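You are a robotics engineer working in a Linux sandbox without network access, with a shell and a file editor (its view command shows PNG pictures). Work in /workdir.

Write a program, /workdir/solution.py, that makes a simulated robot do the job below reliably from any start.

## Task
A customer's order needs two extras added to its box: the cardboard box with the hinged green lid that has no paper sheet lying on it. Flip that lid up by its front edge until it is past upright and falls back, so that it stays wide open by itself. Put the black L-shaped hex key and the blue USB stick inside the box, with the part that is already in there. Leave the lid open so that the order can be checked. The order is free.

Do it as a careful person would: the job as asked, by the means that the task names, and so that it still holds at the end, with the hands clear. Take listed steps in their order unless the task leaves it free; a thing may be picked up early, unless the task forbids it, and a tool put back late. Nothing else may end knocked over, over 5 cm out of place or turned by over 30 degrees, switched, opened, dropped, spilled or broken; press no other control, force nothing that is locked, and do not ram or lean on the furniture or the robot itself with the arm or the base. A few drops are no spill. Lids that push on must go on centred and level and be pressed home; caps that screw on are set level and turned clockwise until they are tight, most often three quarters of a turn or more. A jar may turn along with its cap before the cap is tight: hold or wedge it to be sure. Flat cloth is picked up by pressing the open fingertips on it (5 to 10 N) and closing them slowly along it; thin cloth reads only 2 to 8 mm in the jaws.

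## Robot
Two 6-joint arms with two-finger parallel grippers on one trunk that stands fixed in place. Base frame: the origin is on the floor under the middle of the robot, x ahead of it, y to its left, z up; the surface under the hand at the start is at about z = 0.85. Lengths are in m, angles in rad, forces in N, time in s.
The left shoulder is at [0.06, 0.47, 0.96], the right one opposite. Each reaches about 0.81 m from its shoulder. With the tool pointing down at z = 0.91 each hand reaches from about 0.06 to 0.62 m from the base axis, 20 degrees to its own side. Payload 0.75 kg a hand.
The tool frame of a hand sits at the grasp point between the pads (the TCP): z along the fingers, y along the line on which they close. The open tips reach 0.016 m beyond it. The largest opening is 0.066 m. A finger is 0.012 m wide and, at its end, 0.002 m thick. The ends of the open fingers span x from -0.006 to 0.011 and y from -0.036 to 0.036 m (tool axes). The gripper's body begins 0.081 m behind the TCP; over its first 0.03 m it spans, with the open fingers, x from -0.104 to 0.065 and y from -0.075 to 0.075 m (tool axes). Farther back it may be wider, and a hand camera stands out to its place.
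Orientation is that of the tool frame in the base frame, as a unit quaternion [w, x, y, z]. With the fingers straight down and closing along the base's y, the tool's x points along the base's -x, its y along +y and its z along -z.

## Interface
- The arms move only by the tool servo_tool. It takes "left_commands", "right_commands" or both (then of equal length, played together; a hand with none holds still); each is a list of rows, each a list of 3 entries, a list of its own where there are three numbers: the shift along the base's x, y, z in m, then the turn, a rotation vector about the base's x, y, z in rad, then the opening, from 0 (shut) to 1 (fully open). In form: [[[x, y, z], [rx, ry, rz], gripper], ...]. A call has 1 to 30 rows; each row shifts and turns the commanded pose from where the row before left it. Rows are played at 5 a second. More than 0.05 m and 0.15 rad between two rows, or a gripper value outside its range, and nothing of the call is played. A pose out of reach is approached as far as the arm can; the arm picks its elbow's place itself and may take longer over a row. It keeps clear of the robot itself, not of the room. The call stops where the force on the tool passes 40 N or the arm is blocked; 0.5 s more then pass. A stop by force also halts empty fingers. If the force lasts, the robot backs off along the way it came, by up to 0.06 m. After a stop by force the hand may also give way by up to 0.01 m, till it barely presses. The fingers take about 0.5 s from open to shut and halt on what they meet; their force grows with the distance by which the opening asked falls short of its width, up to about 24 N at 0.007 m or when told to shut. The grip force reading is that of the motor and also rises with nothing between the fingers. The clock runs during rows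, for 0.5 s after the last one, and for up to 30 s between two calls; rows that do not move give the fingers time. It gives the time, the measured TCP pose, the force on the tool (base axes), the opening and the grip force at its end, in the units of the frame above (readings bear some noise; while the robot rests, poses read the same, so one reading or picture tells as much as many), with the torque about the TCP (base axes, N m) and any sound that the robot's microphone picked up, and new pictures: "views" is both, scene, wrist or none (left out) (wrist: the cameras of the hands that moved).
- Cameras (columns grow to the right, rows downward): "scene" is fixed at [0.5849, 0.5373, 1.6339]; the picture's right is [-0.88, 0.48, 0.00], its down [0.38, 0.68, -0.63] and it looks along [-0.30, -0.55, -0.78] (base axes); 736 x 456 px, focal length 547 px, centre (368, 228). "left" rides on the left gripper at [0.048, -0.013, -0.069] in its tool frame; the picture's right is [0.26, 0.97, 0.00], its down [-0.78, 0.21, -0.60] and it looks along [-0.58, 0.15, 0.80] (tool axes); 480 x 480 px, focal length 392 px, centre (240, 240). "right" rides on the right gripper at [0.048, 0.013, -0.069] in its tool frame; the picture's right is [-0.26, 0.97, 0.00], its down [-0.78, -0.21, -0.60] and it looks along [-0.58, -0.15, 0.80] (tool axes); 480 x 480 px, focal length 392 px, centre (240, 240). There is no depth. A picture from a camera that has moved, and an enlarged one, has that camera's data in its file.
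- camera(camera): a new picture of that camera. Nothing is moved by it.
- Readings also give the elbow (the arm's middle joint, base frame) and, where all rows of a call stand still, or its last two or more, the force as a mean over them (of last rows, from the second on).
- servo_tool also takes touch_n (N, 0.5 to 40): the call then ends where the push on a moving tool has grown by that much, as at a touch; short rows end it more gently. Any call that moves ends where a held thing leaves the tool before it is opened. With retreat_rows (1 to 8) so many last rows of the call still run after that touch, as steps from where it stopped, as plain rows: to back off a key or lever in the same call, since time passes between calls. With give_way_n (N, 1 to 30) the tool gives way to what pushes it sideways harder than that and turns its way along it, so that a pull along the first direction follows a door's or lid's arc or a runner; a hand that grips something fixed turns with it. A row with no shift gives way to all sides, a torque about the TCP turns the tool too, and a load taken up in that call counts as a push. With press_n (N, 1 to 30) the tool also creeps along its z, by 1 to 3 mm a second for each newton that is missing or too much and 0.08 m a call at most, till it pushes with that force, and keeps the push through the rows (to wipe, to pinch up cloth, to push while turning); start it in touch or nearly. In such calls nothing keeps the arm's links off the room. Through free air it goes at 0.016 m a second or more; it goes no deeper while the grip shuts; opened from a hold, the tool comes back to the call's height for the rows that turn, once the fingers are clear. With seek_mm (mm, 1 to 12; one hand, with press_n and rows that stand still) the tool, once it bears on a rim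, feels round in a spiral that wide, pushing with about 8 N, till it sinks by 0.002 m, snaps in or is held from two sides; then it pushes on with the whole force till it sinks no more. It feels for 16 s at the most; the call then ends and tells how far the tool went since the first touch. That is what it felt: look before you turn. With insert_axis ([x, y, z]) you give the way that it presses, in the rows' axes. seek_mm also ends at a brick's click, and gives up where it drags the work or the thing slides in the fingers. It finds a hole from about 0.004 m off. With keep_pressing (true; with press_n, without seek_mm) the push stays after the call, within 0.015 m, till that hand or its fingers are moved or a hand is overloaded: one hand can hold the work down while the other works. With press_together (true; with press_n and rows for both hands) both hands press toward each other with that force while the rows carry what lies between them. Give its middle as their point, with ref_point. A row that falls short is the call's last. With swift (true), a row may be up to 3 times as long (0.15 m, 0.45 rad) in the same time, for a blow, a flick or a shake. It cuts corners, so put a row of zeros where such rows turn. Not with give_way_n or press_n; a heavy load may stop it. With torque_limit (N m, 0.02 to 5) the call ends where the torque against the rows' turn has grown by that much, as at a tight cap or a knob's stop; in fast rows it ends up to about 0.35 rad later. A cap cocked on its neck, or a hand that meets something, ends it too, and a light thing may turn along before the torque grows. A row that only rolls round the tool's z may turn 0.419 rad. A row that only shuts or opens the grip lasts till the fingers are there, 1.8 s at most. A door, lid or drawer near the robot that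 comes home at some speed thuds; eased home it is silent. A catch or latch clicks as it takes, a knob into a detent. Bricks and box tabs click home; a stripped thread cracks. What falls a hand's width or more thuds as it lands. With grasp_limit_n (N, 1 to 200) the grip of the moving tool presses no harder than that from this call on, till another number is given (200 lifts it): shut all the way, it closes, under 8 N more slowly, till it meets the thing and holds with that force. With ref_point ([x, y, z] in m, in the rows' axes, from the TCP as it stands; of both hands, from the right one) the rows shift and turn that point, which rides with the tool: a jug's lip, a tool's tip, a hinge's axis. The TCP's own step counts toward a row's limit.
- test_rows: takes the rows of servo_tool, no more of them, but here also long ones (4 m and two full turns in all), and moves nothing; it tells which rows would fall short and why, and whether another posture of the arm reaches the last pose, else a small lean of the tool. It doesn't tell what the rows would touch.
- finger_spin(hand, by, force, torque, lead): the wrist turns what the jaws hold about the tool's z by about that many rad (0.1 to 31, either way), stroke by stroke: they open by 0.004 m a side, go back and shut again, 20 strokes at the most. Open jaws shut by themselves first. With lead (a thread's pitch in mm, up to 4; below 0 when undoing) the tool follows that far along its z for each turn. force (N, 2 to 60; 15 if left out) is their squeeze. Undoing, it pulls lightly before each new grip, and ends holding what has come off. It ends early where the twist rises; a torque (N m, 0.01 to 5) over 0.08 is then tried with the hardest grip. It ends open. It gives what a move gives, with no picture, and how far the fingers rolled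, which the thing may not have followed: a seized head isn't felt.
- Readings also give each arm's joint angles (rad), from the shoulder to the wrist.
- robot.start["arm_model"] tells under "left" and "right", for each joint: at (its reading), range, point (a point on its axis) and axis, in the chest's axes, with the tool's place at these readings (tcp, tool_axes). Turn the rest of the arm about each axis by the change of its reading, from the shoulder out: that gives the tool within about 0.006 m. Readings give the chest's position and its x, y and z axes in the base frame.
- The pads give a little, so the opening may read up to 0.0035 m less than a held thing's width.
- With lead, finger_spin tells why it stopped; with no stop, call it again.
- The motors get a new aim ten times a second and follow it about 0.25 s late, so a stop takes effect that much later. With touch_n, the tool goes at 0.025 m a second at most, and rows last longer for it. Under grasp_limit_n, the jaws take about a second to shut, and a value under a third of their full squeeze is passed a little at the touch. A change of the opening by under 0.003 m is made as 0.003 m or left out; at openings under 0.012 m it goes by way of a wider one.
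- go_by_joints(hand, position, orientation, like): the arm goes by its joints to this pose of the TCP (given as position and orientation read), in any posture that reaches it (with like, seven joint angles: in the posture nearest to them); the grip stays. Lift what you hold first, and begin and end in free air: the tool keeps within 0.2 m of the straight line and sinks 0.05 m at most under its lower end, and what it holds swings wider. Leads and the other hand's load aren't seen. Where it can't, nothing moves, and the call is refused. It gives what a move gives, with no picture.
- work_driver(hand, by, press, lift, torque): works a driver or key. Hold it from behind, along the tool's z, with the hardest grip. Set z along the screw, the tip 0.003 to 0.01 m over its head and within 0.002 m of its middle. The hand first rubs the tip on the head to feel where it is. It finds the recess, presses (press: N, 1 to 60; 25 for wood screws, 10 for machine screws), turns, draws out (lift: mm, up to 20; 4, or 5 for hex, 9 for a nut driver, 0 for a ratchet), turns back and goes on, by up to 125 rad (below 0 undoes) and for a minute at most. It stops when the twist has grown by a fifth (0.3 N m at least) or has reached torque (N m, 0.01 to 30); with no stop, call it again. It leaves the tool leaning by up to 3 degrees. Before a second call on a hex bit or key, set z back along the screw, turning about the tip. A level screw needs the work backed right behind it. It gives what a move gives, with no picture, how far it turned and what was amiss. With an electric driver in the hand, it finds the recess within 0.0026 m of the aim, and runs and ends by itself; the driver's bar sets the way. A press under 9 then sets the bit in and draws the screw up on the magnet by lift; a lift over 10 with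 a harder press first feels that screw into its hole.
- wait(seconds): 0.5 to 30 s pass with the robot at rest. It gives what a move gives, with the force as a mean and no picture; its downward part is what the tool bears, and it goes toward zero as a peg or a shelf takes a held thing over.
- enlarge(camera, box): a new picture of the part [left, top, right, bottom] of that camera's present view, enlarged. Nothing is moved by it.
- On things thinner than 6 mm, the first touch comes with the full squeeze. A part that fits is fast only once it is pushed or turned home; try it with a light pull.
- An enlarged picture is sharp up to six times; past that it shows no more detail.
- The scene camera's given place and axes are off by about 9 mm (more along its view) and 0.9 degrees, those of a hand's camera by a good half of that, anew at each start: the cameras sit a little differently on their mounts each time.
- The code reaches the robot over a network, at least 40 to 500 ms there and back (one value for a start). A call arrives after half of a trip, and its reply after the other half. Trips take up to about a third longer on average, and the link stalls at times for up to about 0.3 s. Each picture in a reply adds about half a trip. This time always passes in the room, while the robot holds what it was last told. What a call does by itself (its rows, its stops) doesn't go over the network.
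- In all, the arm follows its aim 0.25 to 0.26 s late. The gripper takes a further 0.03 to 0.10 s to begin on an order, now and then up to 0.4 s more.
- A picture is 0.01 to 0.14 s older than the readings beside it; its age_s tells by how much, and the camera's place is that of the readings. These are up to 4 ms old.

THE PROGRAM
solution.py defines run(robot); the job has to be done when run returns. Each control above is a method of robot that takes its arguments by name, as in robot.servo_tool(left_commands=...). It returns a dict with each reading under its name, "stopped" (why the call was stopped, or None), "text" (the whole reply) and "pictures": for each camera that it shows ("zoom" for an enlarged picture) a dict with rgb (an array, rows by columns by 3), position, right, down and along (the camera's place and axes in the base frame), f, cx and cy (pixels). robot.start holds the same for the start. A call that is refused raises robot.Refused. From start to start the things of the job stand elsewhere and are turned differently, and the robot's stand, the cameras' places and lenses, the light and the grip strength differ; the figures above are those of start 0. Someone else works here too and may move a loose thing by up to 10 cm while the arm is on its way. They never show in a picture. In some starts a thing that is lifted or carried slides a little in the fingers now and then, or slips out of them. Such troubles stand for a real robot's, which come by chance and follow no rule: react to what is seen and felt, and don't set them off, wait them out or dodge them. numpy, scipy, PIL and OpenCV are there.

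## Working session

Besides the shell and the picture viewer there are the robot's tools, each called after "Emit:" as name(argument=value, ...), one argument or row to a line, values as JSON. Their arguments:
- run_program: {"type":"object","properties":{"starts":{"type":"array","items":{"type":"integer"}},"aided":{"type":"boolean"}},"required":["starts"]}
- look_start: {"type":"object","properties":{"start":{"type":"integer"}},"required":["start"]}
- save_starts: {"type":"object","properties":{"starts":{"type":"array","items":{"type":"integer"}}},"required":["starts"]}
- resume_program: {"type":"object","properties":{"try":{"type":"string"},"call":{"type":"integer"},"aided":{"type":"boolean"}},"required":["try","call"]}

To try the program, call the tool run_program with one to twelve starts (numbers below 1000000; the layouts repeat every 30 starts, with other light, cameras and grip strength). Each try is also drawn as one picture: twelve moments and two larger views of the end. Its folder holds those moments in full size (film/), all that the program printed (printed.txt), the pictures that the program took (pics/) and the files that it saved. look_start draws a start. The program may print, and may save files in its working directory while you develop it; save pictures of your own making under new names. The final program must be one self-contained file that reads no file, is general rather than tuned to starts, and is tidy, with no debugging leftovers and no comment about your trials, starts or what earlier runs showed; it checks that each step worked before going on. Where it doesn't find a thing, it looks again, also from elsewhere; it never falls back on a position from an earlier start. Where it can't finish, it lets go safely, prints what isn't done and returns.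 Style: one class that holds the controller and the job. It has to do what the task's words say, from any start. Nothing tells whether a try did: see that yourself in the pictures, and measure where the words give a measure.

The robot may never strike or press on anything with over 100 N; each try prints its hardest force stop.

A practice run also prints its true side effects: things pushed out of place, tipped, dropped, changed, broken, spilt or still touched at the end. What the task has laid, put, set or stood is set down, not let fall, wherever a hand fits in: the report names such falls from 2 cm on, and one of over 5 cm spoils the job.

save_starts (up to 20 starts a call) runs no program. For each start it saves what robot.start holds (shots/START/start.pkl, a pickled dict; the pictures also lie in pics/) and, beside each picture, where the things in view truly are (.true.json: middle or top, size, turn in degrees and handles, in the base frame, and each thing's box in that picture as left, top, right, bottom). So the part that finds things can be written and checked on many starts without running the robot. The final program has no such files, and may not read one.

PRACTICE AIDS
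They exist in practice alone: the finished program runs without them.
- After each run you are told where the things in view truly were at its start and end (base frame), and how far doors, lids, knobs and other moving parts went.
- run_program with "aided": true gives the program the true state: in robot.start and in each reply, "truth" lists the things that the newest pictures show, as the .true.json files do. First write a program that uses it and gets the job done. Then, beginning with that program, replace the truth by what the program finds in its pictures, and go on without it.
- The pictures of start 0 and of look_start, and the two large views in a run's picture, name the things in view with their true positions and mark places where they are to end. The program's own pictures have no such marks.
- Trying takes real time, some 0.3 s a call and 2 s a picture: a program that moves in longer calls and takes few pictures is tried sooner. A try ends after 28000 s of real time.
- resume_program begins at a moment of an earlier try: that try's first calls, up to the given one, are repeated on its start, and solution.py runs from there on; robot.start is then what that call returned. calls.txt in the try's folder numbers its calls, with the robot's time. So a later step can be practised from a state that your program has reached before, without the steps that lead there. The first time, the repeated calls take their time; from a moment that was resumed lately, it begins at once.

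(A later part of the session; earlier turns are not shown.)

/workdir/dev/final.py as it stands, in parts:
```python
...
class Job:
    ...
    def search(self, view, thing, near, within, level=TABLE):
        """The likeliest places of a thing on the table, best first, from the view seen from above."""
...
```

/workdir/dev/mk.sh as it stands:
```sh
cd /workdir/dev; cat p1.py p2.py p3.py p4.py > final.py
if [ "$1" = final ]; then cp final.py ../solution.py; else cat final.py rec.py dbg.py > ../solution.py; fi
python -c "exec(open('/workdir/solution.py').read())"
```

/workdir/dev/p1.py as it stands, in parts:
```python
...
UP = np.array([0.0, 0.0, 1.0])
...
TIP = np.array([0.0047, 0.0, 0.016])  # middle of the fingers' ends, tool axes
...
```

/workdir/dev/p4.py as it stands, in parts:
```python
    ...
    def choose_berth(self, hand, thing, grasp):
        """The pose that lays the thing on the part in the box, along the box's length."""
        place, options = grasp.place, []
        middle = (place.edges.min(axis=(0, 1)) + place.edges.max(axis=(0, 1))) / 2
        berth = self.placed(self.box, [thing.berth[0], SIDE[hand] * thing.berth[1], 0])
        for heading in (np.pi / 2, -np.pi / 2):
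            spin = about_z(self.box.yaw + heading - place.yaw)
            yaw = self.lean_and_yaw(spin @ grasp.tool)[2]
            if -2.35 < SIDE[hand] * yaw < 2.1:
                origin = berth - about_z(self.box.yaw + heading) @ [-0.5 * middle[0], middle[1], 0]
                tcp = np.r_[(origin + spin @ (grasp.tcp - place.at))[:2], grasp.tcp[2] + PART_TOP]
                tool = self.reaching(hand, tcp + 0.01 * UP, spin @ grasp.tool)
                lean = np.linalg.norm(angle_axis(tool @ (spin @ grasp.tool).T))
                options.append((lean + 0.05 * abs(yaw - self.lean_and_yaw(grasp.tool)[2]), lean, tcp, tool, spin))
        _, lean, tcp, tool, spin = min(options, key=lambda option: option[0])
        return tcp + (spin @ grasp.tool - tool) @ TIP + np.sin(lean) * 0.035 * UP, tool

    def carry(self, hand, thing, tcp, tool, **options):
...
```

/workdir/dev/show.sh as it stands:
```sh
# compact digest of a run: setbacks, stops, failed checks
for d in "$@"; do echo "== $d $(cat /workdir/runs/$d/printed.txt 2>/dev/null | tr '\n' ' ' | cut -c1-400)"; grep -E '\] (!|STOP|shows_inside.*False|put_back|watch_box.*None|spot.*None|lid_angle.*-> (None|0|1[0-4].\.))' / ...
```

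Emit:
run_program(
  starts=[16,19,20,21,22,23,24,25],
  aided=true,
)

```text
start 16: the program ran to its end; ended at 125 s after 86 calls; force stops 0; side effects: none; picture: runs/017_start16/film.png
truly, at the start (base frame, m): large stock box lid middle [0.356, 0.1, 0.91], turned to -0.0 degrees (shut 0.0, open 165.0); hex key middle [0.294, 0.326, 0.852], turned -104.0 degrees; usb stick middle [0.325, -0.202, 0.854], turned -8.0 degrees; large stock box middle [0.36, 0.1, 0.88], turned -90.0 degrees; rubber stamp middle [0.53, -0.04, 0.889], turned -82.0 degrees; kitchen scale tare button middle [0.527, 0.071, 0.869], slid to -0.0 (shut 0.0, open 0.002); ink pad middle [0.59, -0.14, 0.858], turned -94.0 degrees; pen middle [0.59, 0.27, 0.855], turned -10.0 degrees; kitchen scale middle [0.61, 0.13, 0.859], turned -87.0 degrees; demo flyer middle [0.385, 0.52, 0.85], its own corners [[0.3, 0.423, 0.85], [0.448, 0.408, 0.85], [0.47, 0.617, 0.85], [0.322, 0.632, 0.85]], 100% lying open; index card middle [0.53, -0.32, 0.851], turned -85.0 degrees
truly, at the end (base frame, m): large stock box lid middle [0.48, 0.097, 0.928], turned to 165.0 degrees (shut 0.0, open 165.0); hex key middle [0.388, 0.105, 0.889], turned -91.0 degrees; large stock box top [0.367, 0.098, 0.852], turned -90.0 degrees; usb stick middle [0.34, 0.082, 0.892], turned -91.0 degrees; demo flyer middle [0.385, 0.52, 0.85], its own corners [[0.3, 0.423, 0.85], [0.448, 0.408, 0.85], [0.47, 0.617, 0.85], [0.322, 0.632, 0.85]], 100% lying open; index card middle [0.53, -0.32, 0.851], turned -85.0 degrees; rubber stamp middle [0.53, -0.04, 0.889], turned -82.0 degrees; ink pad middle [0.59, -0.14, 0.858], turned -94.0 degrees; water bottle middle [0.54, -0.46, 0.956], turned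 -70.0 degrees; large stock box middle [0.367, 0.098, 0.88], turned -90.0 degrees; large guide block middle [0.369, 0.098, 0.87], turned -88.0 degrees; grey laptop right key middle [0.625, 0.423, 0.873], slid to -0.0 (shut 0.0, open 0.002); pen middle [0.59, 0.27, 0.855], turned -10.0 degrees; grey laptop end key middle [0.642, 0.423, 0.873], slid to -0.0 (shut 0.0, open 0.002); grey laptop shift key middle [0.642, 0.457, 0.873], slid to -0.0 (shut 0.0, open 0.002); grey laptop enter key middle [0.66, 0.452, 0.873], slid to -0.0 (shut 0.0, open 0.002)
truly, parts that move: large stock box lid turns from 0 (shut) to 165 (open) degrees: -0 at the start, -0 to 165 on the way, 165 at the end; kitchen scale tare button slides from 0 (shut) to 2 (open) mm: -0 at the start, -0 to -0 on the way, -0 at the end; grey laptop right key slides from 0 (shut) to 2 (open) mm: -0 at the start, -0 to -0 on the way, -0 at the end; grey laptop down key slides from 0 (shut) to 2 (open) mm: -0 at the start, -0 to -0 on the way, -0 at the end; grey laptop up key slides from 0 (shut) to 2 (open) mm: -0 at the start, -0 to -0 on the way, -0 at the end; grey laptop left key slides from 0 (shut) to 2 (open) mm: -0 at the start, -0 to -0 on the way, -0 at the end; grey laptop end key slides from 0 (shut) to 2 (open) mm: -0 at the start, -0 to -0 on the way, -0 at the end; grey laptop shift key slides from 0 (shut) to 2 (open) mm: -0 at the start, -0 to -0 on the way, -0 at the end

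start 19: the program ran to its end; ended at 164 s after 115 calls; force stops 0; side effects: none; picture: runs/017_start19/film.png
truly, at the start (base frame, m): large stock box lid middle [0.356, 0.05, 0.91], turned to -0.0 degrees (shut 0.0, open 165.0); hex key middle [0.316, 0.196, 0.852], turned -88.0 degrees; usb stick middle [0.433, -0.224, 0.854], turned 73.0 degrees; large stock box middle [0.36, 0.05, 0.88], turned -90.0 degrees; rubber stamp middle [0.53, -0.09, 0.889], turned -82.0 degrees; kitchen scale tare button middle [0.527, 0.021, 0.869], slid to -0.0 (shut 0.0, open 0.002); ink pad middle [0.59, -0.19, 0.858], turned -94.0 degrees; pen middle [0.59, 0.22, 0.855], turned -10.0 degrees; kitchen scale middle [0.61, 0.08, 0.859], turned -87.0 degrees; demo flyer middle [0.385, 0.47, 0.85], its own corners [[0.3, 0.373, 0.85], [0.448, 0.358, 0.85], [0.47, 0.567, 0.85], [0.322, 0.582, 0.85]], 100% lying open
truly, at the end (base frame, m): large stock box lid middle [0.484, 0.051, 0.929], turned to 164.3 degrees (shut 0.0, open 165.0); hex key middle [0.389, 0.057, 0.889], turned -90.0 degrees; large stock box top [0.372, 0.049, 0.852], turned -89.0 degrees; usb stick middle [0.355, 0.049, 0.892], turned 95.0 degrees; demo flyer middle [0.385, 0.47, 0.85], its own corners [[0.3, 0.373, 0.85], [0.448, 0.358, 0.85], [0.47, 0.567, 0.85], [0.322, 0.582, 0.85]], 100% lying open; index card middle [0.53, -0.37, 0.851], turned -85.0 degrees; rubber stamp middle [0.53, -0.09, 0.889], turned -82.0 degrees; ink pad middle [0.59, -0.19, 0.858], turned -94.0 degrees; water bottle middle [0.54, -0.51, 0.956], turned -70.0 degrees; grey laptop right key middle [0.625, 0.373, 0.873], slid to -0.0 (shut 0.0, open 0.002); grey laptop down key middle [0.625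, 0.391, 0.873], slid to -0.0 (shut 0.0, open 0.002); grey laptop up key middle [0.624, 0.409, 0.873], slid to -0.0 (shut 0.0, open 0.002); pen middle [0.59, 0.22, 0.855], turned -10.0 degrees; large guide block middle [0.372, 0.049, 0.87], turned -87.0 degrees; large stock box middle [0.372, 0.049, 0.88], turned -89.0 degrees; grey laptop end key middle [0.642, 0.373, 0.873], slid to -0.0 (shut 0.0, open 0.002)
truly, parts that move: large stock box lid turns from 0 (shut) to 165 (open) degrees: -0 at the start, -0 to 164.3 on the way, 164.3 at the end; kitchen scale tare button slides from 0 (shut) to 2 (open) mm: -0 at the start, -0 to -0 on the way, -0 at the end; grey laptop up key slides from 0 (shut) to 2 (open) mm: -0 at the start, -0 to -0 on the way, -0 at the end; grey laptop down key slides from 0 (shut) to 2 (open) mm: -0 at the start, -0 to -0 on the way, -0 at the end; grey laptop right key slides from 0 (shut) to 2 (open) mm: -0 at the start, -0 to -0 on the way, -0 at the end; grey laptop end key slides from 0 (shut) to 2 (open) mm: -0 at the start, -0 to -0 on the way, -0 at the end; grey laptop pgdn key slides from 0 (shut) to 2 (open) mm: -0 at the start, -0 to -0 on the way, -0 at the end; grey laptop shift key slides from 0 (shut) to 2 (open) mm: -0 at the start, -0 to -0 on the way, -0 at the end

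start 20: the program ran to its end; ended at 155 s after 83 calls; force stops 0; side effects: none; picture: runs/017_start20/film.png
truly, at the start (base frame, m): large stock box lid middle [0.306, 0.05, 0.91], turned to -0.0 degrees (shut 0.0, open 165.0); hex key middle [0.372, 0.199, 0.852], turned -20.0 degrees; usb stick middle [0.279, -0.099, 0.854], turned 102.0 degrees; large stock box middle [0.31, 0.05, 0.88], turned -90.0 degrees; rubber stamp middle [0.48, -0.09, 0.889], turned -82.0 degrees; kitchen scale tare button middle [0.477, 0.02, 0.869], slid to -0.0 (shut 0.0, open 0.002); pen middle [0.54, 0.22, 0.855], turned -10.0 degrees; ink pad middle [0.54, -0.19, 0.858], turned -94.0 degrees; kitchen scale middle [0.56, 0.08, 0.859], turned -87.0 degrees; demo flyer middle [0.335, 0.47, 0.85], its own corners [[0.251, 0.373, 0.85], [0.398, 0.358, 0.85], [0.42, 0.567, 0.85], [0.272, 0.582, 0.85]], 100% lying open; grey laptop right key middle [0.575, 0.373, 0.873], slid to -0.0 (shut 0.0, open 0.002); grey laptop down key middle [0.575, 0.391, 0.873], slid to -0.0 (shut 0.0, open 0.002); grey laptop end key middle [0.593, 0.373, 0.873], slid to -0.0 (shut 0.0, open 0.002); grey laptop pgdn key middle [0.61, 0.373, 0.873], slid to -0.0 (shut 0.0, open 0.002); grey laptop shift key middle [0.592, 0.407, 0.873], slid to -0.0 (shut 0.0, open 0.002); index card middle [0.48, -0.37, 0.851], turned -85.0 degrees
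truly, at the end (base frame, m): large stock box lid middle [0.436, 0.045, 0.931], turned to 162.4 degrees (shut 0.0, open 165.0); hex key middle [0.339, 0.057, 0.889], turned -92.0 degrees; usb stick middle [0.301, 0.047, 0.892], turned 87.0 degrees; demo flyer middle [0.335, 0.47, 0.85], its own corners [[0.251, 0.373, 0.85], [0.398, 0.358, 0.85], [0.42, 0.567, 0.85], [0.272, 0.582, 0.85]], 100% lying open; lid middle [0.49, -0.51, 1.06], turned -70.0 degrees; index card middle [0.48, -0.37, 0.851], turned -85.0 degrees; rubber stamp middle [0.48, -0.09, 0.889], turned -82.0 degrees; ink pad middle [0.54, -0.19, 0.858], turned -94.0 degrees; water bottle middle [0.49, -0.51, 0.956], turned -70.0 degrees; grey laptop right key middle [0.575, 0.373, 0.873], slid to -0.0 (shut 0.0, open 0.002); pen middle [0.54, 0.22, 0.855], turned -10.0 degrees; large guide block middle [0.324, 0.05, 0.87], turned -91.0 degrees; large stock box middle [0.324, 0.05, 0.88], turned -93.0 degrees; grey laptop end key middle [0.593, 0.373, 0.873], slid to -0.0 (shut 0.0, open 0.002); grey laptop shift key middle [0.592, 0.407, 0.873], slid to -0.0 (shut 0.0, open 0.002); grey laptop enter key middle [0.61, 0.402, 0.873], slid to -0.0 (shut 0.0, open 0.002)
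truly, parts that move: large stock box lid turns from 0 (shut) to 165 (open) degrees: -0 at the start, -0 to 162.4 on the way, 162.4 at the end; kitchen scale tare button slides from 0 (shut) to 2 (open) mm: -0 at the start, -0 to -0 on the way, -0 at the end; grey laptop right key slides from 0 (shut) to 2 (open) mm: -0 at the start, -0 to -0 on the way, -0 at the end; grey laptop down key slides from 0 (shut) to 2 (open) mm: -0 at the start, -0 to -0 on the way, -0 at the end; grey laptop end key slides from 0 (shut) to 2 (open) mm: -0 at the start, -0 to -0 on the way, -0 at the end; grey laptop pgdn key slides from 0 (shut) to 2 (open) mm: -0 at the start, -0 to -0 on the way, -0 at the end; grey laptop shift key slides from 0 (shut) to 2 (open) mm: -0 at the start, -0 to -0 on the way, -0 at the end; grey laptop space key slides from 0 (shut) to 2 (open) mm: -0 at the start, -0 to -0 on the way, -0 at the end

start 21: the program ran to its end; ended at 128 s after 87 calls; force stops 0; side effects: none; picture: runs/017_start21/film.png
truly, at the start (base frame, m): large stock box lid middle [0.356, 0.0, 0.91], turned to -0.0 degrees (shut 0.0, open 165.0); hex key middle [0.434, 0.23, 0.852], turned 157.0 degrees; usb stick middle [0.382, -0.323, 0.854], turned -30.0 degrees; large stock box middle [0.36, 0.0, 0.88], turned -90.0 degrees; rubber stamp middle [0.53, -0.14, 0.889], turned -82.0 degrees; kitchen scale tare button middle [0.527, -0.029, 0.869], slid to -0.0 (shut 0.0, open 0.002); pen middle [0.59, 0.17, 0.855], turned -10.0 degrees; kitchen scale middle [0.61, 0.03, 0.859], turned -87.0 degrees; ink pad middle [0.59, -0.24, 0.858], turned -94.0 degrees; demo flyer middle [0.385, 0.42, 0.85], its own corners [[0.3, 0.323, 0.85], [0.448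, 0.308, 0.85], [0.47, 0.517, 0.85], [0.322, 0.532, 0.85]], 100% lying open
truly, at the end (base frame, m): large stock box lid middle [0.481, 0.001, 0.93], turned to 163.5 degrees (shut 0.0, open 165.0); hex key middle [0.389, 0.018, 0.89], turned -91.0 degrees; usb stick middle [0.345, -0.015, 0.892], turned -88.0 degrees; demo flyer middle [0.385, 0.42, 0.85], its own corners [[0.3, 0.323, 0.85], [0.448, 0.308, 0.85], [0.47, 0.517, 0.85], [0.322, 0.532, 0.85]], 100% lying open; lid middle [0.54, -0.56, 1.06], turned -70.0 degrees; index card middle [0.53, -0.42, 0.851], turned -85.0 degrees; rubber stamp middle [0.53, -0.14, 0.889], turned -82.0 degrees; ink pad middle [0.59, -0.24, 0.858], turned -94.0 degrees; water bottle middle [0.54, -0.56, 0.956], turned -70.0 degrees; grey laptop right key middle [0.625, 0.323, 0.873], slid to -0.0 (shut 0.0, open 0.002); grey laptop down key middle [0.625, 0.341, 0.873], slid to -0.0 (shut 0.0, open 0.002); pen middle [0.59, 0.17, 0.855], turned -10.0 degrees; large guide block middle [0.369, 0.001, 0.87], turned -88.0 degrees; large stock box middle [0.369, 0.001, 0.88], turned -90.0 degrees; grey laptop end key middle [0.642, 0.323, 0.873], slid to -0.0 (shut 0.0, open 0.002); grey laptop shift key middle [0.642, 0.357, 0.873], slid to -0.0 (shut 0.0, open 0.002)
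truly, parts that move: large stock box lid turns from 0 (shut) to 165 (open) degrees: -0 at the start, -0 to 163.5 on the way, 163.5 at the end; kitchen scale tare button slides from 0 (shut) to 2 (open) mm: -0 at the start, -0 to -0 on the way, -0 at the end; grey laptop space key slides from 0 (shut) to 2 (open) mm: -0 at the start, -0 to -0 on the way, -0 at the end; grey laptop down key slides from 0 (shut) to 2 (open) mm: -0 at the start, -0 to -0 on the way, -0 at the end; grey laptop right key slides from 0 (shut) to 2 (open) mm: -0 at the start, -0 to -0 on the way, -0 at the end; grey laptop end key slides from 0 (shut) to 2 (open) mm: -0 at the start, -0 to -0 on the way, -0 at the end; grey laptop pgdn key slides from 0 (shut) to 2 (open) mm: -0 at the start, -0 to -0 on the way, -0 at the end; grey laptop shift key slides from 0 (shut) to 2 (open) mm: -0 at the start, -0 to -0 on the way, -0 at the end

start 22: the program ran to its end; ended at 184 s after 106 calls; force stops 0; side effects: none; picture: runs/017_start22/film.png
truly, at the start (base frame, m): large stock box lid middle [0.356, 0.1, 0.91], turned to -0.0 degrees (shut 0.0, open 165.0); hex key middle [0.338, 0.298, 0.852], turned -129.0 degrees; usb stick middle [0.312, -0.05, 0.854], turned -55.0 degrees; lid middle [0.54, -0.46, 1.06], turned -70.0 degrees; large stock box middle [0.36, 0.1, 0.88], turned -90.0 degrees; water bottle middle [0.54, -0.46, 0.956], turned -70.0 degrees; kitchen scale tare button middle [0.527, 0.071, 0.869], slid to -0.0 (shut 0.0, open 0.002); index card middle [0.53, -0.32, 0.851], turned -85.0 degrees; pen middle [0.59, 0.27, 0.855], turned -10.0 degrees; demo flyer middle [0.385, 0.52, 0.85], its own corners [[0.3, 0.423, 0.85], [0.448, 0.408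, 0.85], [0.47, 0.617, 0.85], [0.322, 0.632, 0.85]], 100% lying open
truly, at the end (base frame, m): large stock box lid middle [0.482, 0.094, 0.929], turned to 165.0 degrees (shut 0.0, open 165.0); hex key middle [0.372, 0.115, 0.89], turned -86.0 degrees; usb stick middle [0.337, 0.08, 0.892], turned -89.0 degrees; demo flyer middle [0.385, 0.52, 0.85], its own corners [[0.3, 0.423, 0.85], [0.448, 0.408, 0.85], [0.47, 0.617, 0.85], [0.322, 0.632, 0.85]], 100% lying open; lid middle [0.54, -0.46, 1.06], turned -70.0 degrees; index card middle [0.53, -0.32, 0.851], turned -85.0 degrees; rubber stamp middle [0.53, -0.04, 0.889], turned -82.0 degrees; ink pad middle [0.59, -0.14, 0.858], turned -94.0 degrees; water bottle middle [0.54, -0.46, 0.956], turned -70.0 degrees; large guide block middle [0.37, 0.094, 0.87], turned -88.0 degrees; large stock box middle [0.37, 0.094, 0.88], turned -90.0 degrees; pen middle [0.59, 0.27, 0.855], turned -10.0 degrees; grey laptop shift key middle [0.642, 0.457, 0.873], slid to -0.0 (shut 0.0, open 0.002); grey laptop pgdn key middle [0.66, 0.423, 0.873], slid to -0.0 (shut 0.0, open 0.002); grey laptop enter key middle [0.66, 0.452, 0.873], slid to -0.0 (shut 0.0, open 0.002); grey laptop space key middle [0.623, 0.572, 0.873], slid to -0.0 (shut 0.0, open 0.002)
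truly, parts that move: large stock box lid turns from 0 (shut) to 165 (open) degrees: -0 at the start, -0 to 165 on the way, 165 at the end; kitchen scale tare button slides from 0 (shut) to 2 (open) mm: -0 at the start, -0 to -0 on the way, -0 at the end; grey laptop right key slides from 0 (shut) to 2 (open) mm: -0 at the start, -0 to -0 on the way, -0 at the end; grey laptop down key slides from 0 (shut) to 2 (open) mm: -0 at the start, -0 to -0 on the way, -0 at the end; grey laptop pgdn key slides from 0 (shut) to 2 (open) mm: -0 at the start, -0 to -0 on the way, -0 at the end; grey laptop pgup key slides from 0 (shut) to 2 (open) mm: -0 at the start, -0 to -0 on the way, -0 at the end; grey laptop home key slides from 0 (shut) to 2 (open) mm: -0 at the start, -0 to -0 on the way, -0 at the end; grey laptop shift key slides from 0 (shut) to 2 (open) mm: -0 at the start, -0 to -0 on the way, -0 at the end

start 23: the program ran to its end; ended at 139 s after 83 calls; force stops 0; side effects: none; picture: runs/017_start23/film.png
truly, at the start (base frame, m): large stock box lid middle [0.306, 0.05, 0.91], turned to -0.0 degrees (shut 0.0, open 165.0); hex key middle [0.372, 0.218, 0.852], turned 10.0 degrees; usb stick middle [0.342, -0.128, 0.854], turned 153.0 degrees; large stock box middle [0.31, 0.05, 0.88], turned -90.0 degrees; rubber stamp middle [0.48, -0.09, 0.889], turned -82.0 degrees; kitchen scale tare button middle [0.477, 0.021, 0.869], slid to -0.0 (shut 0.0, open 0.002); pen middle [0.54, 0.22, 0.855], turned -10.0 degrees; ink pad middle [0.54, -0.19, 0.858], turned -94.0 degrees; demo flyer middle [0.335, 0.47, 0.85], its own corners [[0.25, 0.373, 0.85], [0.398, 0.358, 0.85], [0.42, 0.567, 0.85], [0.272, 0.582, 0.85]], 100%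 lying open; kitchen scale middle [0.56, 0.08, 0.859], turned -87.0 degrees; grey laptop right key middle [0.575, 0.373, 0.873], slid to -0.0 (shut 0.0, open 0.002); grey laptop down key middle [0.575, 0.391, 0.873], slid to -0.0 (shut 0.0, open 0.002); grey laptop end key middle [0.592, 0.373, 0.873], slid to -0.0 (shut 0.0, open 0.002); grey laptop up key middle [0.574, 0.409, 0.873], slid to -0.0 (shut 0.0, open 0.002); index card middle [0.48, -0.37, 0.851], turned -85.0 degrees; grey laptop left key middle [0.574, 0.427, 0.873], slid to -0.0 (shut 0.0, open 0.002)
truly, at the end (base frame, m): large stock box lid middle [0.434, 0.045, 0.929], turned to 164.7 degrees (shut 0.0, open 165.0); hex key middle [0.336, 0.037, 0.89], turned 89.0 degrees; usb stick middle [0.293, 0.037, 0.892], turned -95.0 degrees; demo flyer middle [0.335, 0.47, 0.85], its own corners [[0.25, 0.373, 0.85], [0.398, 0.358, 0.85], [0.42, 0.567, 0.85], [0.272, 0.582, 0.85]], 100% lying open; index card middle [0.48, -0.37, 0.851], turned -85.0 degrees; rubber stamp middle [0.48, -0.09, 0.889], turned -82.0 degrees; ink pad middle [0.54, -0.19, 0.858], turned -94.0 degrees; water bottle middle [0.49, -0.51, 0.956], turned -70.0 degrees; pen middle [0.54, 0.22, 0.855], turned -10.0 degrees; large stock box middle [0.321, 0.05, 0.88], turned -93.0 degrees; large guide block middle [0.322, 0.05, 0.87], turned -90.0 degrees; grey laptop shift key middle [0.592, 0.407, 0.873], slid to -0.0 (shut 0.0, open 0.002); grey laptop enter key middle [0.61, 0.402, 0.873], slid to -0.0 (shut 0.0, open 0.002); grey laptop space key middle [0.573, 0.522, 0.873], slid to -0.0 (shut 0.0, open 0.002); grey laptop middle [0.591, 0.489, 0.862], turned 1.0 degrees; grey laptop backslash key middle [0.628, 0.396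, 0.873], slid to -0.0 (shut 0.0, open 0.002)
truly, parts that move: large stock box lid turns from 0 (shut) to 165 (open) degrees: -0 at the start, -0 to 164.7 on the way, 164.7 at the end; kitchen scale tare button slides from 0 (shut) to 2 (open) mm: -0 at the start, -0 to -0 on the way, -0 at the end; grey laptop right key slides from 0 (shut) to 2 (open) mm: -0 at the start, -0 to -0 on the way, -0 at the end; grey laptop down key slides from 0 (shut) to 2 (open) mm: -0 at the start, -0 to -0 on the way, -0 at the end; grey laptop end key slides from 0 (shut) to 2 (open) mm: -0 at the start, -0 to -0 on the way, -0 at the end; grey laptop up key slides from 0 (shut) to 2 (open) mm: -0 at the start, -0 to -0 on the way, -0 at the end; grey laptop left key slides from 0 (shut) to 2 (open) mm: -0 at the start, -0 to -0 on the way, -0 at the end; grey laptop shift key slides from 0 (shut) to 2 (open) mm: -0 at the start, -0 to -0 on the way, -0 at the end

start 24: the program ran to its end; ended at 128 s after 90 calls; force stops 0; side effects: none; picture: runs/017_start24/film.png
truly, at the start (base frame, m): large stock box lid middle [0.356, 0.0, 0.91], turned to -0.0 degrees (shut 0.0, open 165.0); hex key middle [0.41, 0.17, 0.852], turned -74.0 degrees; usb stick middle [0.368, -0.244, 0.854], turned -173.0 degrees; large stock box middle [0.36, 0.0, 0.88], turned -90.0 degrees; rubber stamp middle [0.53, -0.14, 0.889], turned -82.0 degrees; kitchen scale tare button middle [0.527, -0.03, 0.869], slid to -0.0 (shut 0.0, open 0.002); pen middle [0.59, 0.17, 0.855], turned -10.0 degrees; ink pad middle [0.59, -0.24, 0.858], turned -94.0 degrees; kitchen scale middle [0.61, 0.03, 0.859], turned -87.0 degrees; demo flyer middle [0.385, 0.42, 0.85],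 its own corners [[0.3, 0.323, 0.85], [0.448, 0.308, 0.85], [0.47, 0.517, 0.85], [0.322, 0.532, 0.85]], 100% lying open
truly, at the end (base frame, m): large stock box lid middle [0.481, -0.004, 0.93], turned to 163.7 degrees (shut 0.0, open 165.0); hex key middle [0.39, 0.003, 0.889], turned -93.0 degrees; large stock box top [0.369, 0.001, 0.852], turned -92.0 degrees; usb stick middle [0.352, -0.014, 0.892], turned -92.0 degrees; demo flyer middle [0.385, 0.42, 0.85], its own corners [[0.3, 0.323, 0.85], [0.448, 0.308, 0.85], [0.47, 0.517, 0.85], [0.322, 0.532, 0.85]], 100% lying open; index card middle [0.53, -0.42, 0.851], turned -85.0 degrees; rubber stamp middle [0.53, -0.14, 0.889], turned -82.0 degrees; ink pad middle [0.59, -0.24, 0.858], turned -94.0 degrees; water bottle middle [0.54, -0.56, 0.956], turned -70.0 degrees; grey laptop right key middle [0.625, 0.323, 0.873], slid to -0.0 (shut 0.0, open 0.002); grey laptop down key middle [0.625, 0.341, 0.873], slid to -0.0 (shut 0.0, open 0.002); grey laptop up key middle [0.624, 0.359, 0.873], slid to -0.0 (shut 0.0, open 0.002); large stock box middle [0.369, 0.001, 0.88], turned -92.0 degrees; large guide block middle [0.371, 0.001, 0.87], turned -90.0 degrees; grey laptop left key middle [0.624, 0.376, 0.873], slid to -0.0 (shut 0.0, open 0.002); grey laptop ctrl key middle [0.624, 0.394, 0.873], slid to -0.0 (shut 0.0, open 0.002)
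truly, parts that move: large stock box lid turns from 0 (shut) to 165 (open) degrees: -0 at the start, -0 to 163.7 on the way, 163.7 at the end; kitchen scale tare button slides from 0 (shut) to 2 (open) mm: -0 at the start, -0 to -0 on the way, -0 at the end; grey laptop ctrl key slides from 0 (shut) to 2 (open) mm: -0 at the start, -0 to -0 on the way, -0 at the end; grey laptop alt key slides from 0 (shut) to 2 (open) mm: -0 at the start, -0 to -0 on the way, -0 at the end; grey laptop left key slides from 0 (shut) to 2 (open) mm: -0 at the start, -0 to -0 on the way, -0 at the end; grey laptop up key slides from 0 (shut) to 2 (open) mm: -0 at the start, -0 to -0 on the way, -0 at the end; grey laptop down key slides from 0 (shut) to 2 (open) mm: -0 at the start, -0 to -0 on the way, -0 at the end; grey laptop space key slides from 0 (shut) to 2 (open) mm: -0 at the start, -0 to -0 on the way, -0 at the end

start 25: the program ran to its end; ended at 129 s after 86 calls; force stops 0; side effects: none; picture: runs/017_start25/film.png
truly, at the start (base frame, m): large stock box lid middle [0.356, 0.05, 0.91], turned to -0.0 degrees (shut 0.0, open 165.0); hex key middle [0.339, 0.294, 0.852], turned -171.0 degrees; usb stick middle [0.443, -0.075, 0.854], turned 34.0 degrees; large stock box middle [0.36, 0.05, 0.88], turned -90.0 degrees; rubber stamp middle [0.53, -0.09, 0.889], turned -82.0 degrees; kitchen scale tare button middle [0.527, 0.02, 0.869], slid to -0.0 (shut 0.0, open 0.002); pen middle [0.59, 0.22, 0.855], turned -10.0 degrees; demo flyer middle [0.385, 0.47, 0.85], its own corners [[0.301, 0.373, 0.85], [0.448, 0.358, 0.85], [0.47, 0.567, 0.85], [0.322, 0.582, 0.85]], 100% lying open; ink pad middle [0.59, -0.19, 0.858], turned -94.0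 degrees; kitchen scale middle [0.61, 0.08, 0.859], turned -87.0 degrees; grey laptop right key middle [0.625, 0.373, 0.873], slid to -0.0 (shut 0.0, open 0.002); grey laptop down key middle [0.625, 0.391, 0.873], slid to -0.0 (shut 0.0, open 0.002)
truly, at the end (base frame, m): large stock box lid middle [0.482, 0.049, 0.93], turned to 163.6 degrees (shut 0.0, open 165.0); hex key middle [0.382, 0.063, 0.89], turned -92.0 degrees; large stock box top [0.37, 0.049, 0.852], turned -90.0 degrees; usb stick middle [0.356, 0.049, 0.895], turned 88.0 degrees; demo flyer middle [0.385, 0.47, 0.85], its own corners [[0.301, 0.373, 0.85], [0.448, 0.358, 0.85], [0.47, 0.567, 0.85], [0.322, 0.582, 0.85]], 100% lying open; index card middle [0.53, -0.37, 0.851], turned -85.0 degrees; rubber stamp middle [0.53, -0.09, 0.889], turned -82.0 degrees; ink pad middle [0.59, -0.19, 0.858], turned -94.0 degrees; water bottle middle [0.54, -0.51, 0.956], turned -70.0 degrees; large guide block middle [0.368, 0.049, 0.87], turned -88.0 degrees; large stock box middle [0.37, 0.049, 0.88], turned -90.0 degrees; grey laptop right key middle [0.625, 0.373, 0.873], slid to -0.0 (shut 0.0, open 0.002); grey laptop shift key middle [0.642, 0.407, 0.873], slid to -0.0 (shut 0.0, open 0.002); grey laptop space key middle [0.623, 0.522, 0.873], slid to -0.0 (shut 0.0, open 0.002); kitchen scale tare button middle [0.527, 0.02, 0.869], slid to -0.0 (shut 0.0, open 0.002); grey laptop enter key middle [0.66, 0.402, 0.873], slid to -0.0 (shut 0.0, open 0.002)
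truly, parts that move: large stock box lid turns from 0 (shut) to 165 (open) degrees: -0 at the start, -0 to 163.6 on the way, 163.6 at the end; kitchen scale tare button slides from 0 (shut) to 2 (open) mm: -0 at the start, -0 to -0 on the way, -0 at the end; grey laptop right key slides from 0 (shut) to 2 (open) mm: -0 at the start, -0 to -0 on the way, -0 at the end; grey laptop down key slides from 0 (shut) to 2 (open) mm: -0 at the start, -0 to -0 on the way, -0 at the end; grey laptop up key slides from 0 (shut) to 2 (open) mm: -0 at the start, -0 to -0 on the way, -0 at the end; grey laptop left key slides from 0 (shut) to 2 (open) mm: -0 at the start, -0 to -0 on the way, -0 at the end; grey laptop ctrl key slides from 0 (shut) to 2 (open) mm: -0 at the start, -0 to -0 on the way, -0 at the end; grey laptop alt key slides from 0 (shut) to 2 (open) mm: -0 at the start, -0 to -0 on the way, -0 at the end
```

```bash
cd /workdir; cat > dev/sum.py <<'E'
"""digest of runs: setbacks, heights, scores"""
import sys,re,glob
for d in sorted(sum([glob.glob('/workdir/runs/'+a+'*') for a in sys.argv[1:]],[]),key=lambda d:(d.split('/')[-1][:3],int(d.split('start')[-1]))):
    try: T=open(d+'/dbg.txt').read().split('\n')
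    except Exception: continue
    ev=[]
    for l in T:
        m=re.match(r'\[(\d+) \d+s\] (.*)',l)
        if not m: continue
        i,t=m.groups()
        if t.startswith('! ') and not t.startswith('! put_in_box the hex key slipped') and not t.startswith('! put_in_box the USB stick slipped'): ev.append(i+':'+t[2:].split('  box')[0].replace('is no longer where it was','moved').replace('the ',''))
        elif t.startswith('STOP'): ev.append(i+':STOP '+('left tool' if 'left the tool' in t else t[16:70]))
        elif t.startswith('spot') and 'None' in t: ev.append(i+':nospot '+t.split(',')[1].strip()[:5])
        elif t.startswith('lid_angle') and not re.search(r'-> 1[5-8]\d',t): ev.append(i+':lid '+t.split('->')[-1].strip())
        elif t.startswith('> put_back'): ev.append(i+':put_back')
    ins=[l.split('->')[-1].strip()[0] for l in T if 'shows_inside' in l]
    sh=[float(l.split('->')[-1]) for l in T if 'share_of_top' in l and ', 2, ' in l]
    print(d.split('/')[-1],''.join(ins),sh,'|','; '.join(ev),open(d+'/printed.txt').read()[:300] if glob.glob(d+'/printed.txt') else '')
E
python dev/sum.py 017; for s in 16 22 25; do echo $s; grep -E '\] (carry|touch_down|pick  |put_in_box  )' runs/017_start$s/dbg.txt | sed -E 's/\(.*\) -> None//; s/ +/ /g; s/\. / /g' | cut -c1-135 | tail -19; done
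```

```text
017_start16 TT [0.014] |  
017_start19 TT [0.021] | 31:nospot hex k; 33:nospot hex k; 37:nospot hex k; 39:nospot hex k; 79:pick USB stick moved 
017_start20 TT [0.021] |  
017_start21 TT [0.016] |  
017_start22 TT [0.014] | 36:pick hex key moved; 45:nospot hex k 
017_start23 TT [0.024] | 27:nospot open  
017_start24 TT [0.014] |  
017_start25 TT [0.029] | 28:nospot open  
16
[40 59s] pick -> ns tcp [276.9 320.6 866 ] gap 4.7 F [ 2.8 -0.2 9.1] box[369 99.] lid 165.0 hex[293 326 853.]t0 usb[ 325 -202 854.]t0
[41 60s] carry tcp [274.7 321.1 877.7] gap 4.7 F [ -0.9 -0.3 -10.9] 
[42 62s] carry tcp [387.6 267.6 896.3] gap 4.7 F [-12.3 7.2 -1.9] 
[43 63s] carry tcp [388.8 268.3 938.8] gap 4.7 F [ -1.3 0.6 -10.4] 
[44 65s] carry tcp [365 95.5 944 ] gap 4.7 F [-11.8 14.6 -3.8] 
[46 66s] carry tcp [367 92.3 942 ] gap 4.7 F [-13.7 15.8 -4.7] 
[47 68s] carry tcp [370.8 94.5 911.4] gap 4.7 F [ 2.2 -4.2 5.1] 
[49 71s] touch_down tcp [371.7 94.6 903.3] gap 4.7 F [ 1.6 -3.2 6.6] 
[52 76s] put_in_box -> None box[369 99.] lid 165.0 hex[389 106 889.]t5 usb[ 325 -202 854.]t0
[68 94s] touch_down tcp [ 322.7 -203.7 864.8] gap 37.7 F [2.5 1.1 5.9] 
[69 96s] pick -> ns tcp [ 322.3 -204 864.8] gap 16.8 F [2.6 2 5.9] box[369 99.] lid 165.0 hex[389 106 889.]t5 usb[ 324 -204 855.]t0
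[70 97s] carry tcp [ 322.2 -203.5 876.5] gap 16.8 F [ -0.6 -1.2 -10.7] 
[71 100s] carry tcp [391 -67.9 891.2] gap 16.8 F [-10.6 -12.4 0.1] 
[73 103s] carry tcp [392.5 -66.8 952.9] gap 16.8 F [12.7 15.5 -1.3] 
[74 105s] carry tcp [334.3 81.8 953.8] gap 16.8 F [-12.7 -24.1 -4.8] 
[76 106s] carry tcp [336.1 82.7 949.6] gap 16.8 F [3.2 7.5 6.9] 
[77 107s] carry tcp [338.1 80.8 920.3] gap 16.8 F [1.8 3.6 5.7] 
[79 111s] touch_down tcp [339.2 81.4 907.7] gap 16.8 F [2.8 3.2 4.7] 
[82 115s] put_in_box -> None box[367 98.] lid 165.0 hex[388 105 889.]t5 usb[340 82 892.]t0
22
[59 110s] pick -> ns tcp [380.2 257 866.1] gap 5.0 F [ 0.6 -0.2 6.5] box[372 95.] lid 165.0 hex[393 251 853.]t1 usb[312 -50 854.]t0
[60 111s] carry tcp [378.3 259.3 875.6] gap 4.7 F [ -3.3 1.1 -10.7] 
[61 114s] carry tcp [396.8 265.4 897.9] gap 4.7 F [-13.9 9.7 -2.9] 
[62 115s] carry tcp [397 267.4 939.8] gap 4.7 F [-3.2 0.6 -9.4] 
[63 117s] carry tcp [364.4 106.2 944.2] gap 4.7 F [-13.6 17.2 -5.9] 
[65 118s] carry tcp [365.8 104.1 942.2] gap 4.7 F [0.4 0.8 3.9] 
[66 120s] carry tcp [365.1 102.8 910.6] gap 4.7 F [ 3.6 -4.4 5.7] 
[69 126s] touch_down tcp [365.3 102.3 900.7] gap 4.7 F [ 2.7 -4.8 8 ] 
[72 130s] put_in_box -> None box[373 95.] lid 165.0 hex[374 116 890.]t0 usb[312 -50 854.]t0
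[89 157s] touch_down tcp [308.9 -41.9 867.6] gap 38.2 F [ 1.9 0.8 10.5] 
[90 159s] pick -> ns tcp [306.6 -42.9 867.5] gap 16.9 F [-6 -8.3 8 ] box[373 95.] lid 165.0 hex[374 116 890.]t0 usb[312 -50 855.]t0
[91 160s] carry tcp [306.5 -43.3 871.2] gap 16.9 F [-3.3 -3.4 -9.5] 
[92 162s] carry tcp [398.3 -77.8 896.7] gap 16.9 F [13.3 15.6 -2.5] 
[93 164s] carry tcp [399 -79 958.1] gap 16.9 F [ 6.4 7 -4.7] 
[94 166s] carry tcp [337.8 78 961.4] gap 16.9 F [-12.3 -24.6 -6.6] 
[96 169s] carry tcp [336.3 81.1 957.6] gap 16.9 F [-13.9 -25.2 -6.5] 
[97 170s] carry tcp [336.2 80.4 924.7] gap 16.9 F [-1.1 -2.2 4.4] 
[99 174s] touch_down tcp [337.5 80.5 919.8] gap 16.9 F [2.3 3.5 6.9] 
[102 178s] put_in_box -> None box[370 94.] lid 165.0 hex[372 115 890.]t0 usb[337 80 892.]t0
25
[39 61s] pick -> ns tcp [329.8 307 866.5] gap 5.0 F [2.7 2.4 8.4] box[370 48.] lid 163.2 hex[339 296 853.]t1 usb[443 -75 854.]t0
[40 62s] carry tcp [329.7 304.9 878.4] gap 5.0 F [ -0.6 0.4 -10.8] 
[41 65s] carry tcp [385.1 219.1 895.9] gap 5.0 F [-12.7 9.6 -1.3] 
[42 67s] carry tcp [385.5 219.8 938 ] gap 5.0 F [ -0.2 -0.3 -10.9] 
[43 69s] carry tcp [364.4 56.8 944.7] gap 5.0 F [-13.3 17.7 -4.8] 
[44 69s] carry tcp [365.4 53.8 942.9] gap 5.0 F [-12.6 19.5 -3.9] 
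[45 71s] carry tcp [364.4 53.7 912.5] gap 5.0 F [ 2.3 -4.2 6.4] 
[48 76s] touch_down tcp [364.5 53.5 904.7] gap 5.0 F [ 4.7 -5.8 10.7] 
[51 80s] put_in_box -> None box[369 48.] lid 163.5 hex[382 63 890.]t0 usb[443 -75 854.]t0
[69 105s] touch_down tcp [432.4 -72.4 869.4] gap 38.1 F [0.9 0.6 6.6] 
[70 107s] pick -> ns tcp [432.7 -72.7 869.4] gap 17.1 F [1.8 0.6 7.1] box[369 48.] lid 163.5 hex[382 63 890.]t0 usb[444 -76 855.]t1
[71 108s] carry tcp [431.7 -73.6 874.4] gap 17.1 F [-0.7 -2 -9.6] 
[72 110s] carry tcp [ 393.2 -117.9 903.1] gap 17.1 F [12.8 13.3 -2.3] 
[73 112s] carry tcp [ 393.1 -120.2 944.8] gap 17.1 F [-0.9 -1.2 -9.4] 
[74 113s] carry tcp [349.3 43.8 948.9] gap 17.1 F [-12.4 -20.7 -5 ] 
[76 115s] carry tcp [351.8 44.4 945.3] gap 17.1 F [-13.8 -21.9 -5.2] 
[77 116s] carry tcp [352.5 44.1 913.3] gap 17.1 F [2.6 4.8 7 ] 
[79 120s] touch_down tcp [352.7 45.4 910.7] gap 17.1 F [ 5 7.9 10.8] 
[82 124s] put_in_box -> None box[370 49.] lid 163.6 hex[382 63 890.]t0 usb[356 49 895.]t17
```

```bash
cd /workdir/dev; python - <<'E'
s=open('p4.py').read()
a='''        return tcp + (spin @ grasp.tool - tool) @ TIP + np.sin(lean) * 0.035 * UP, tool
'''
assert a in s
s=s.replace(a,'''        droop = np.sin(lean) * np.abs(place.edges[..., 0]).max()
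        return tcp + (spin @ grasp.tool - tool) @ TIP + droop * UP, tool
''')
open('p4.py','w').write(s)
E
bash mk.sh
```

```text
(no output)
```

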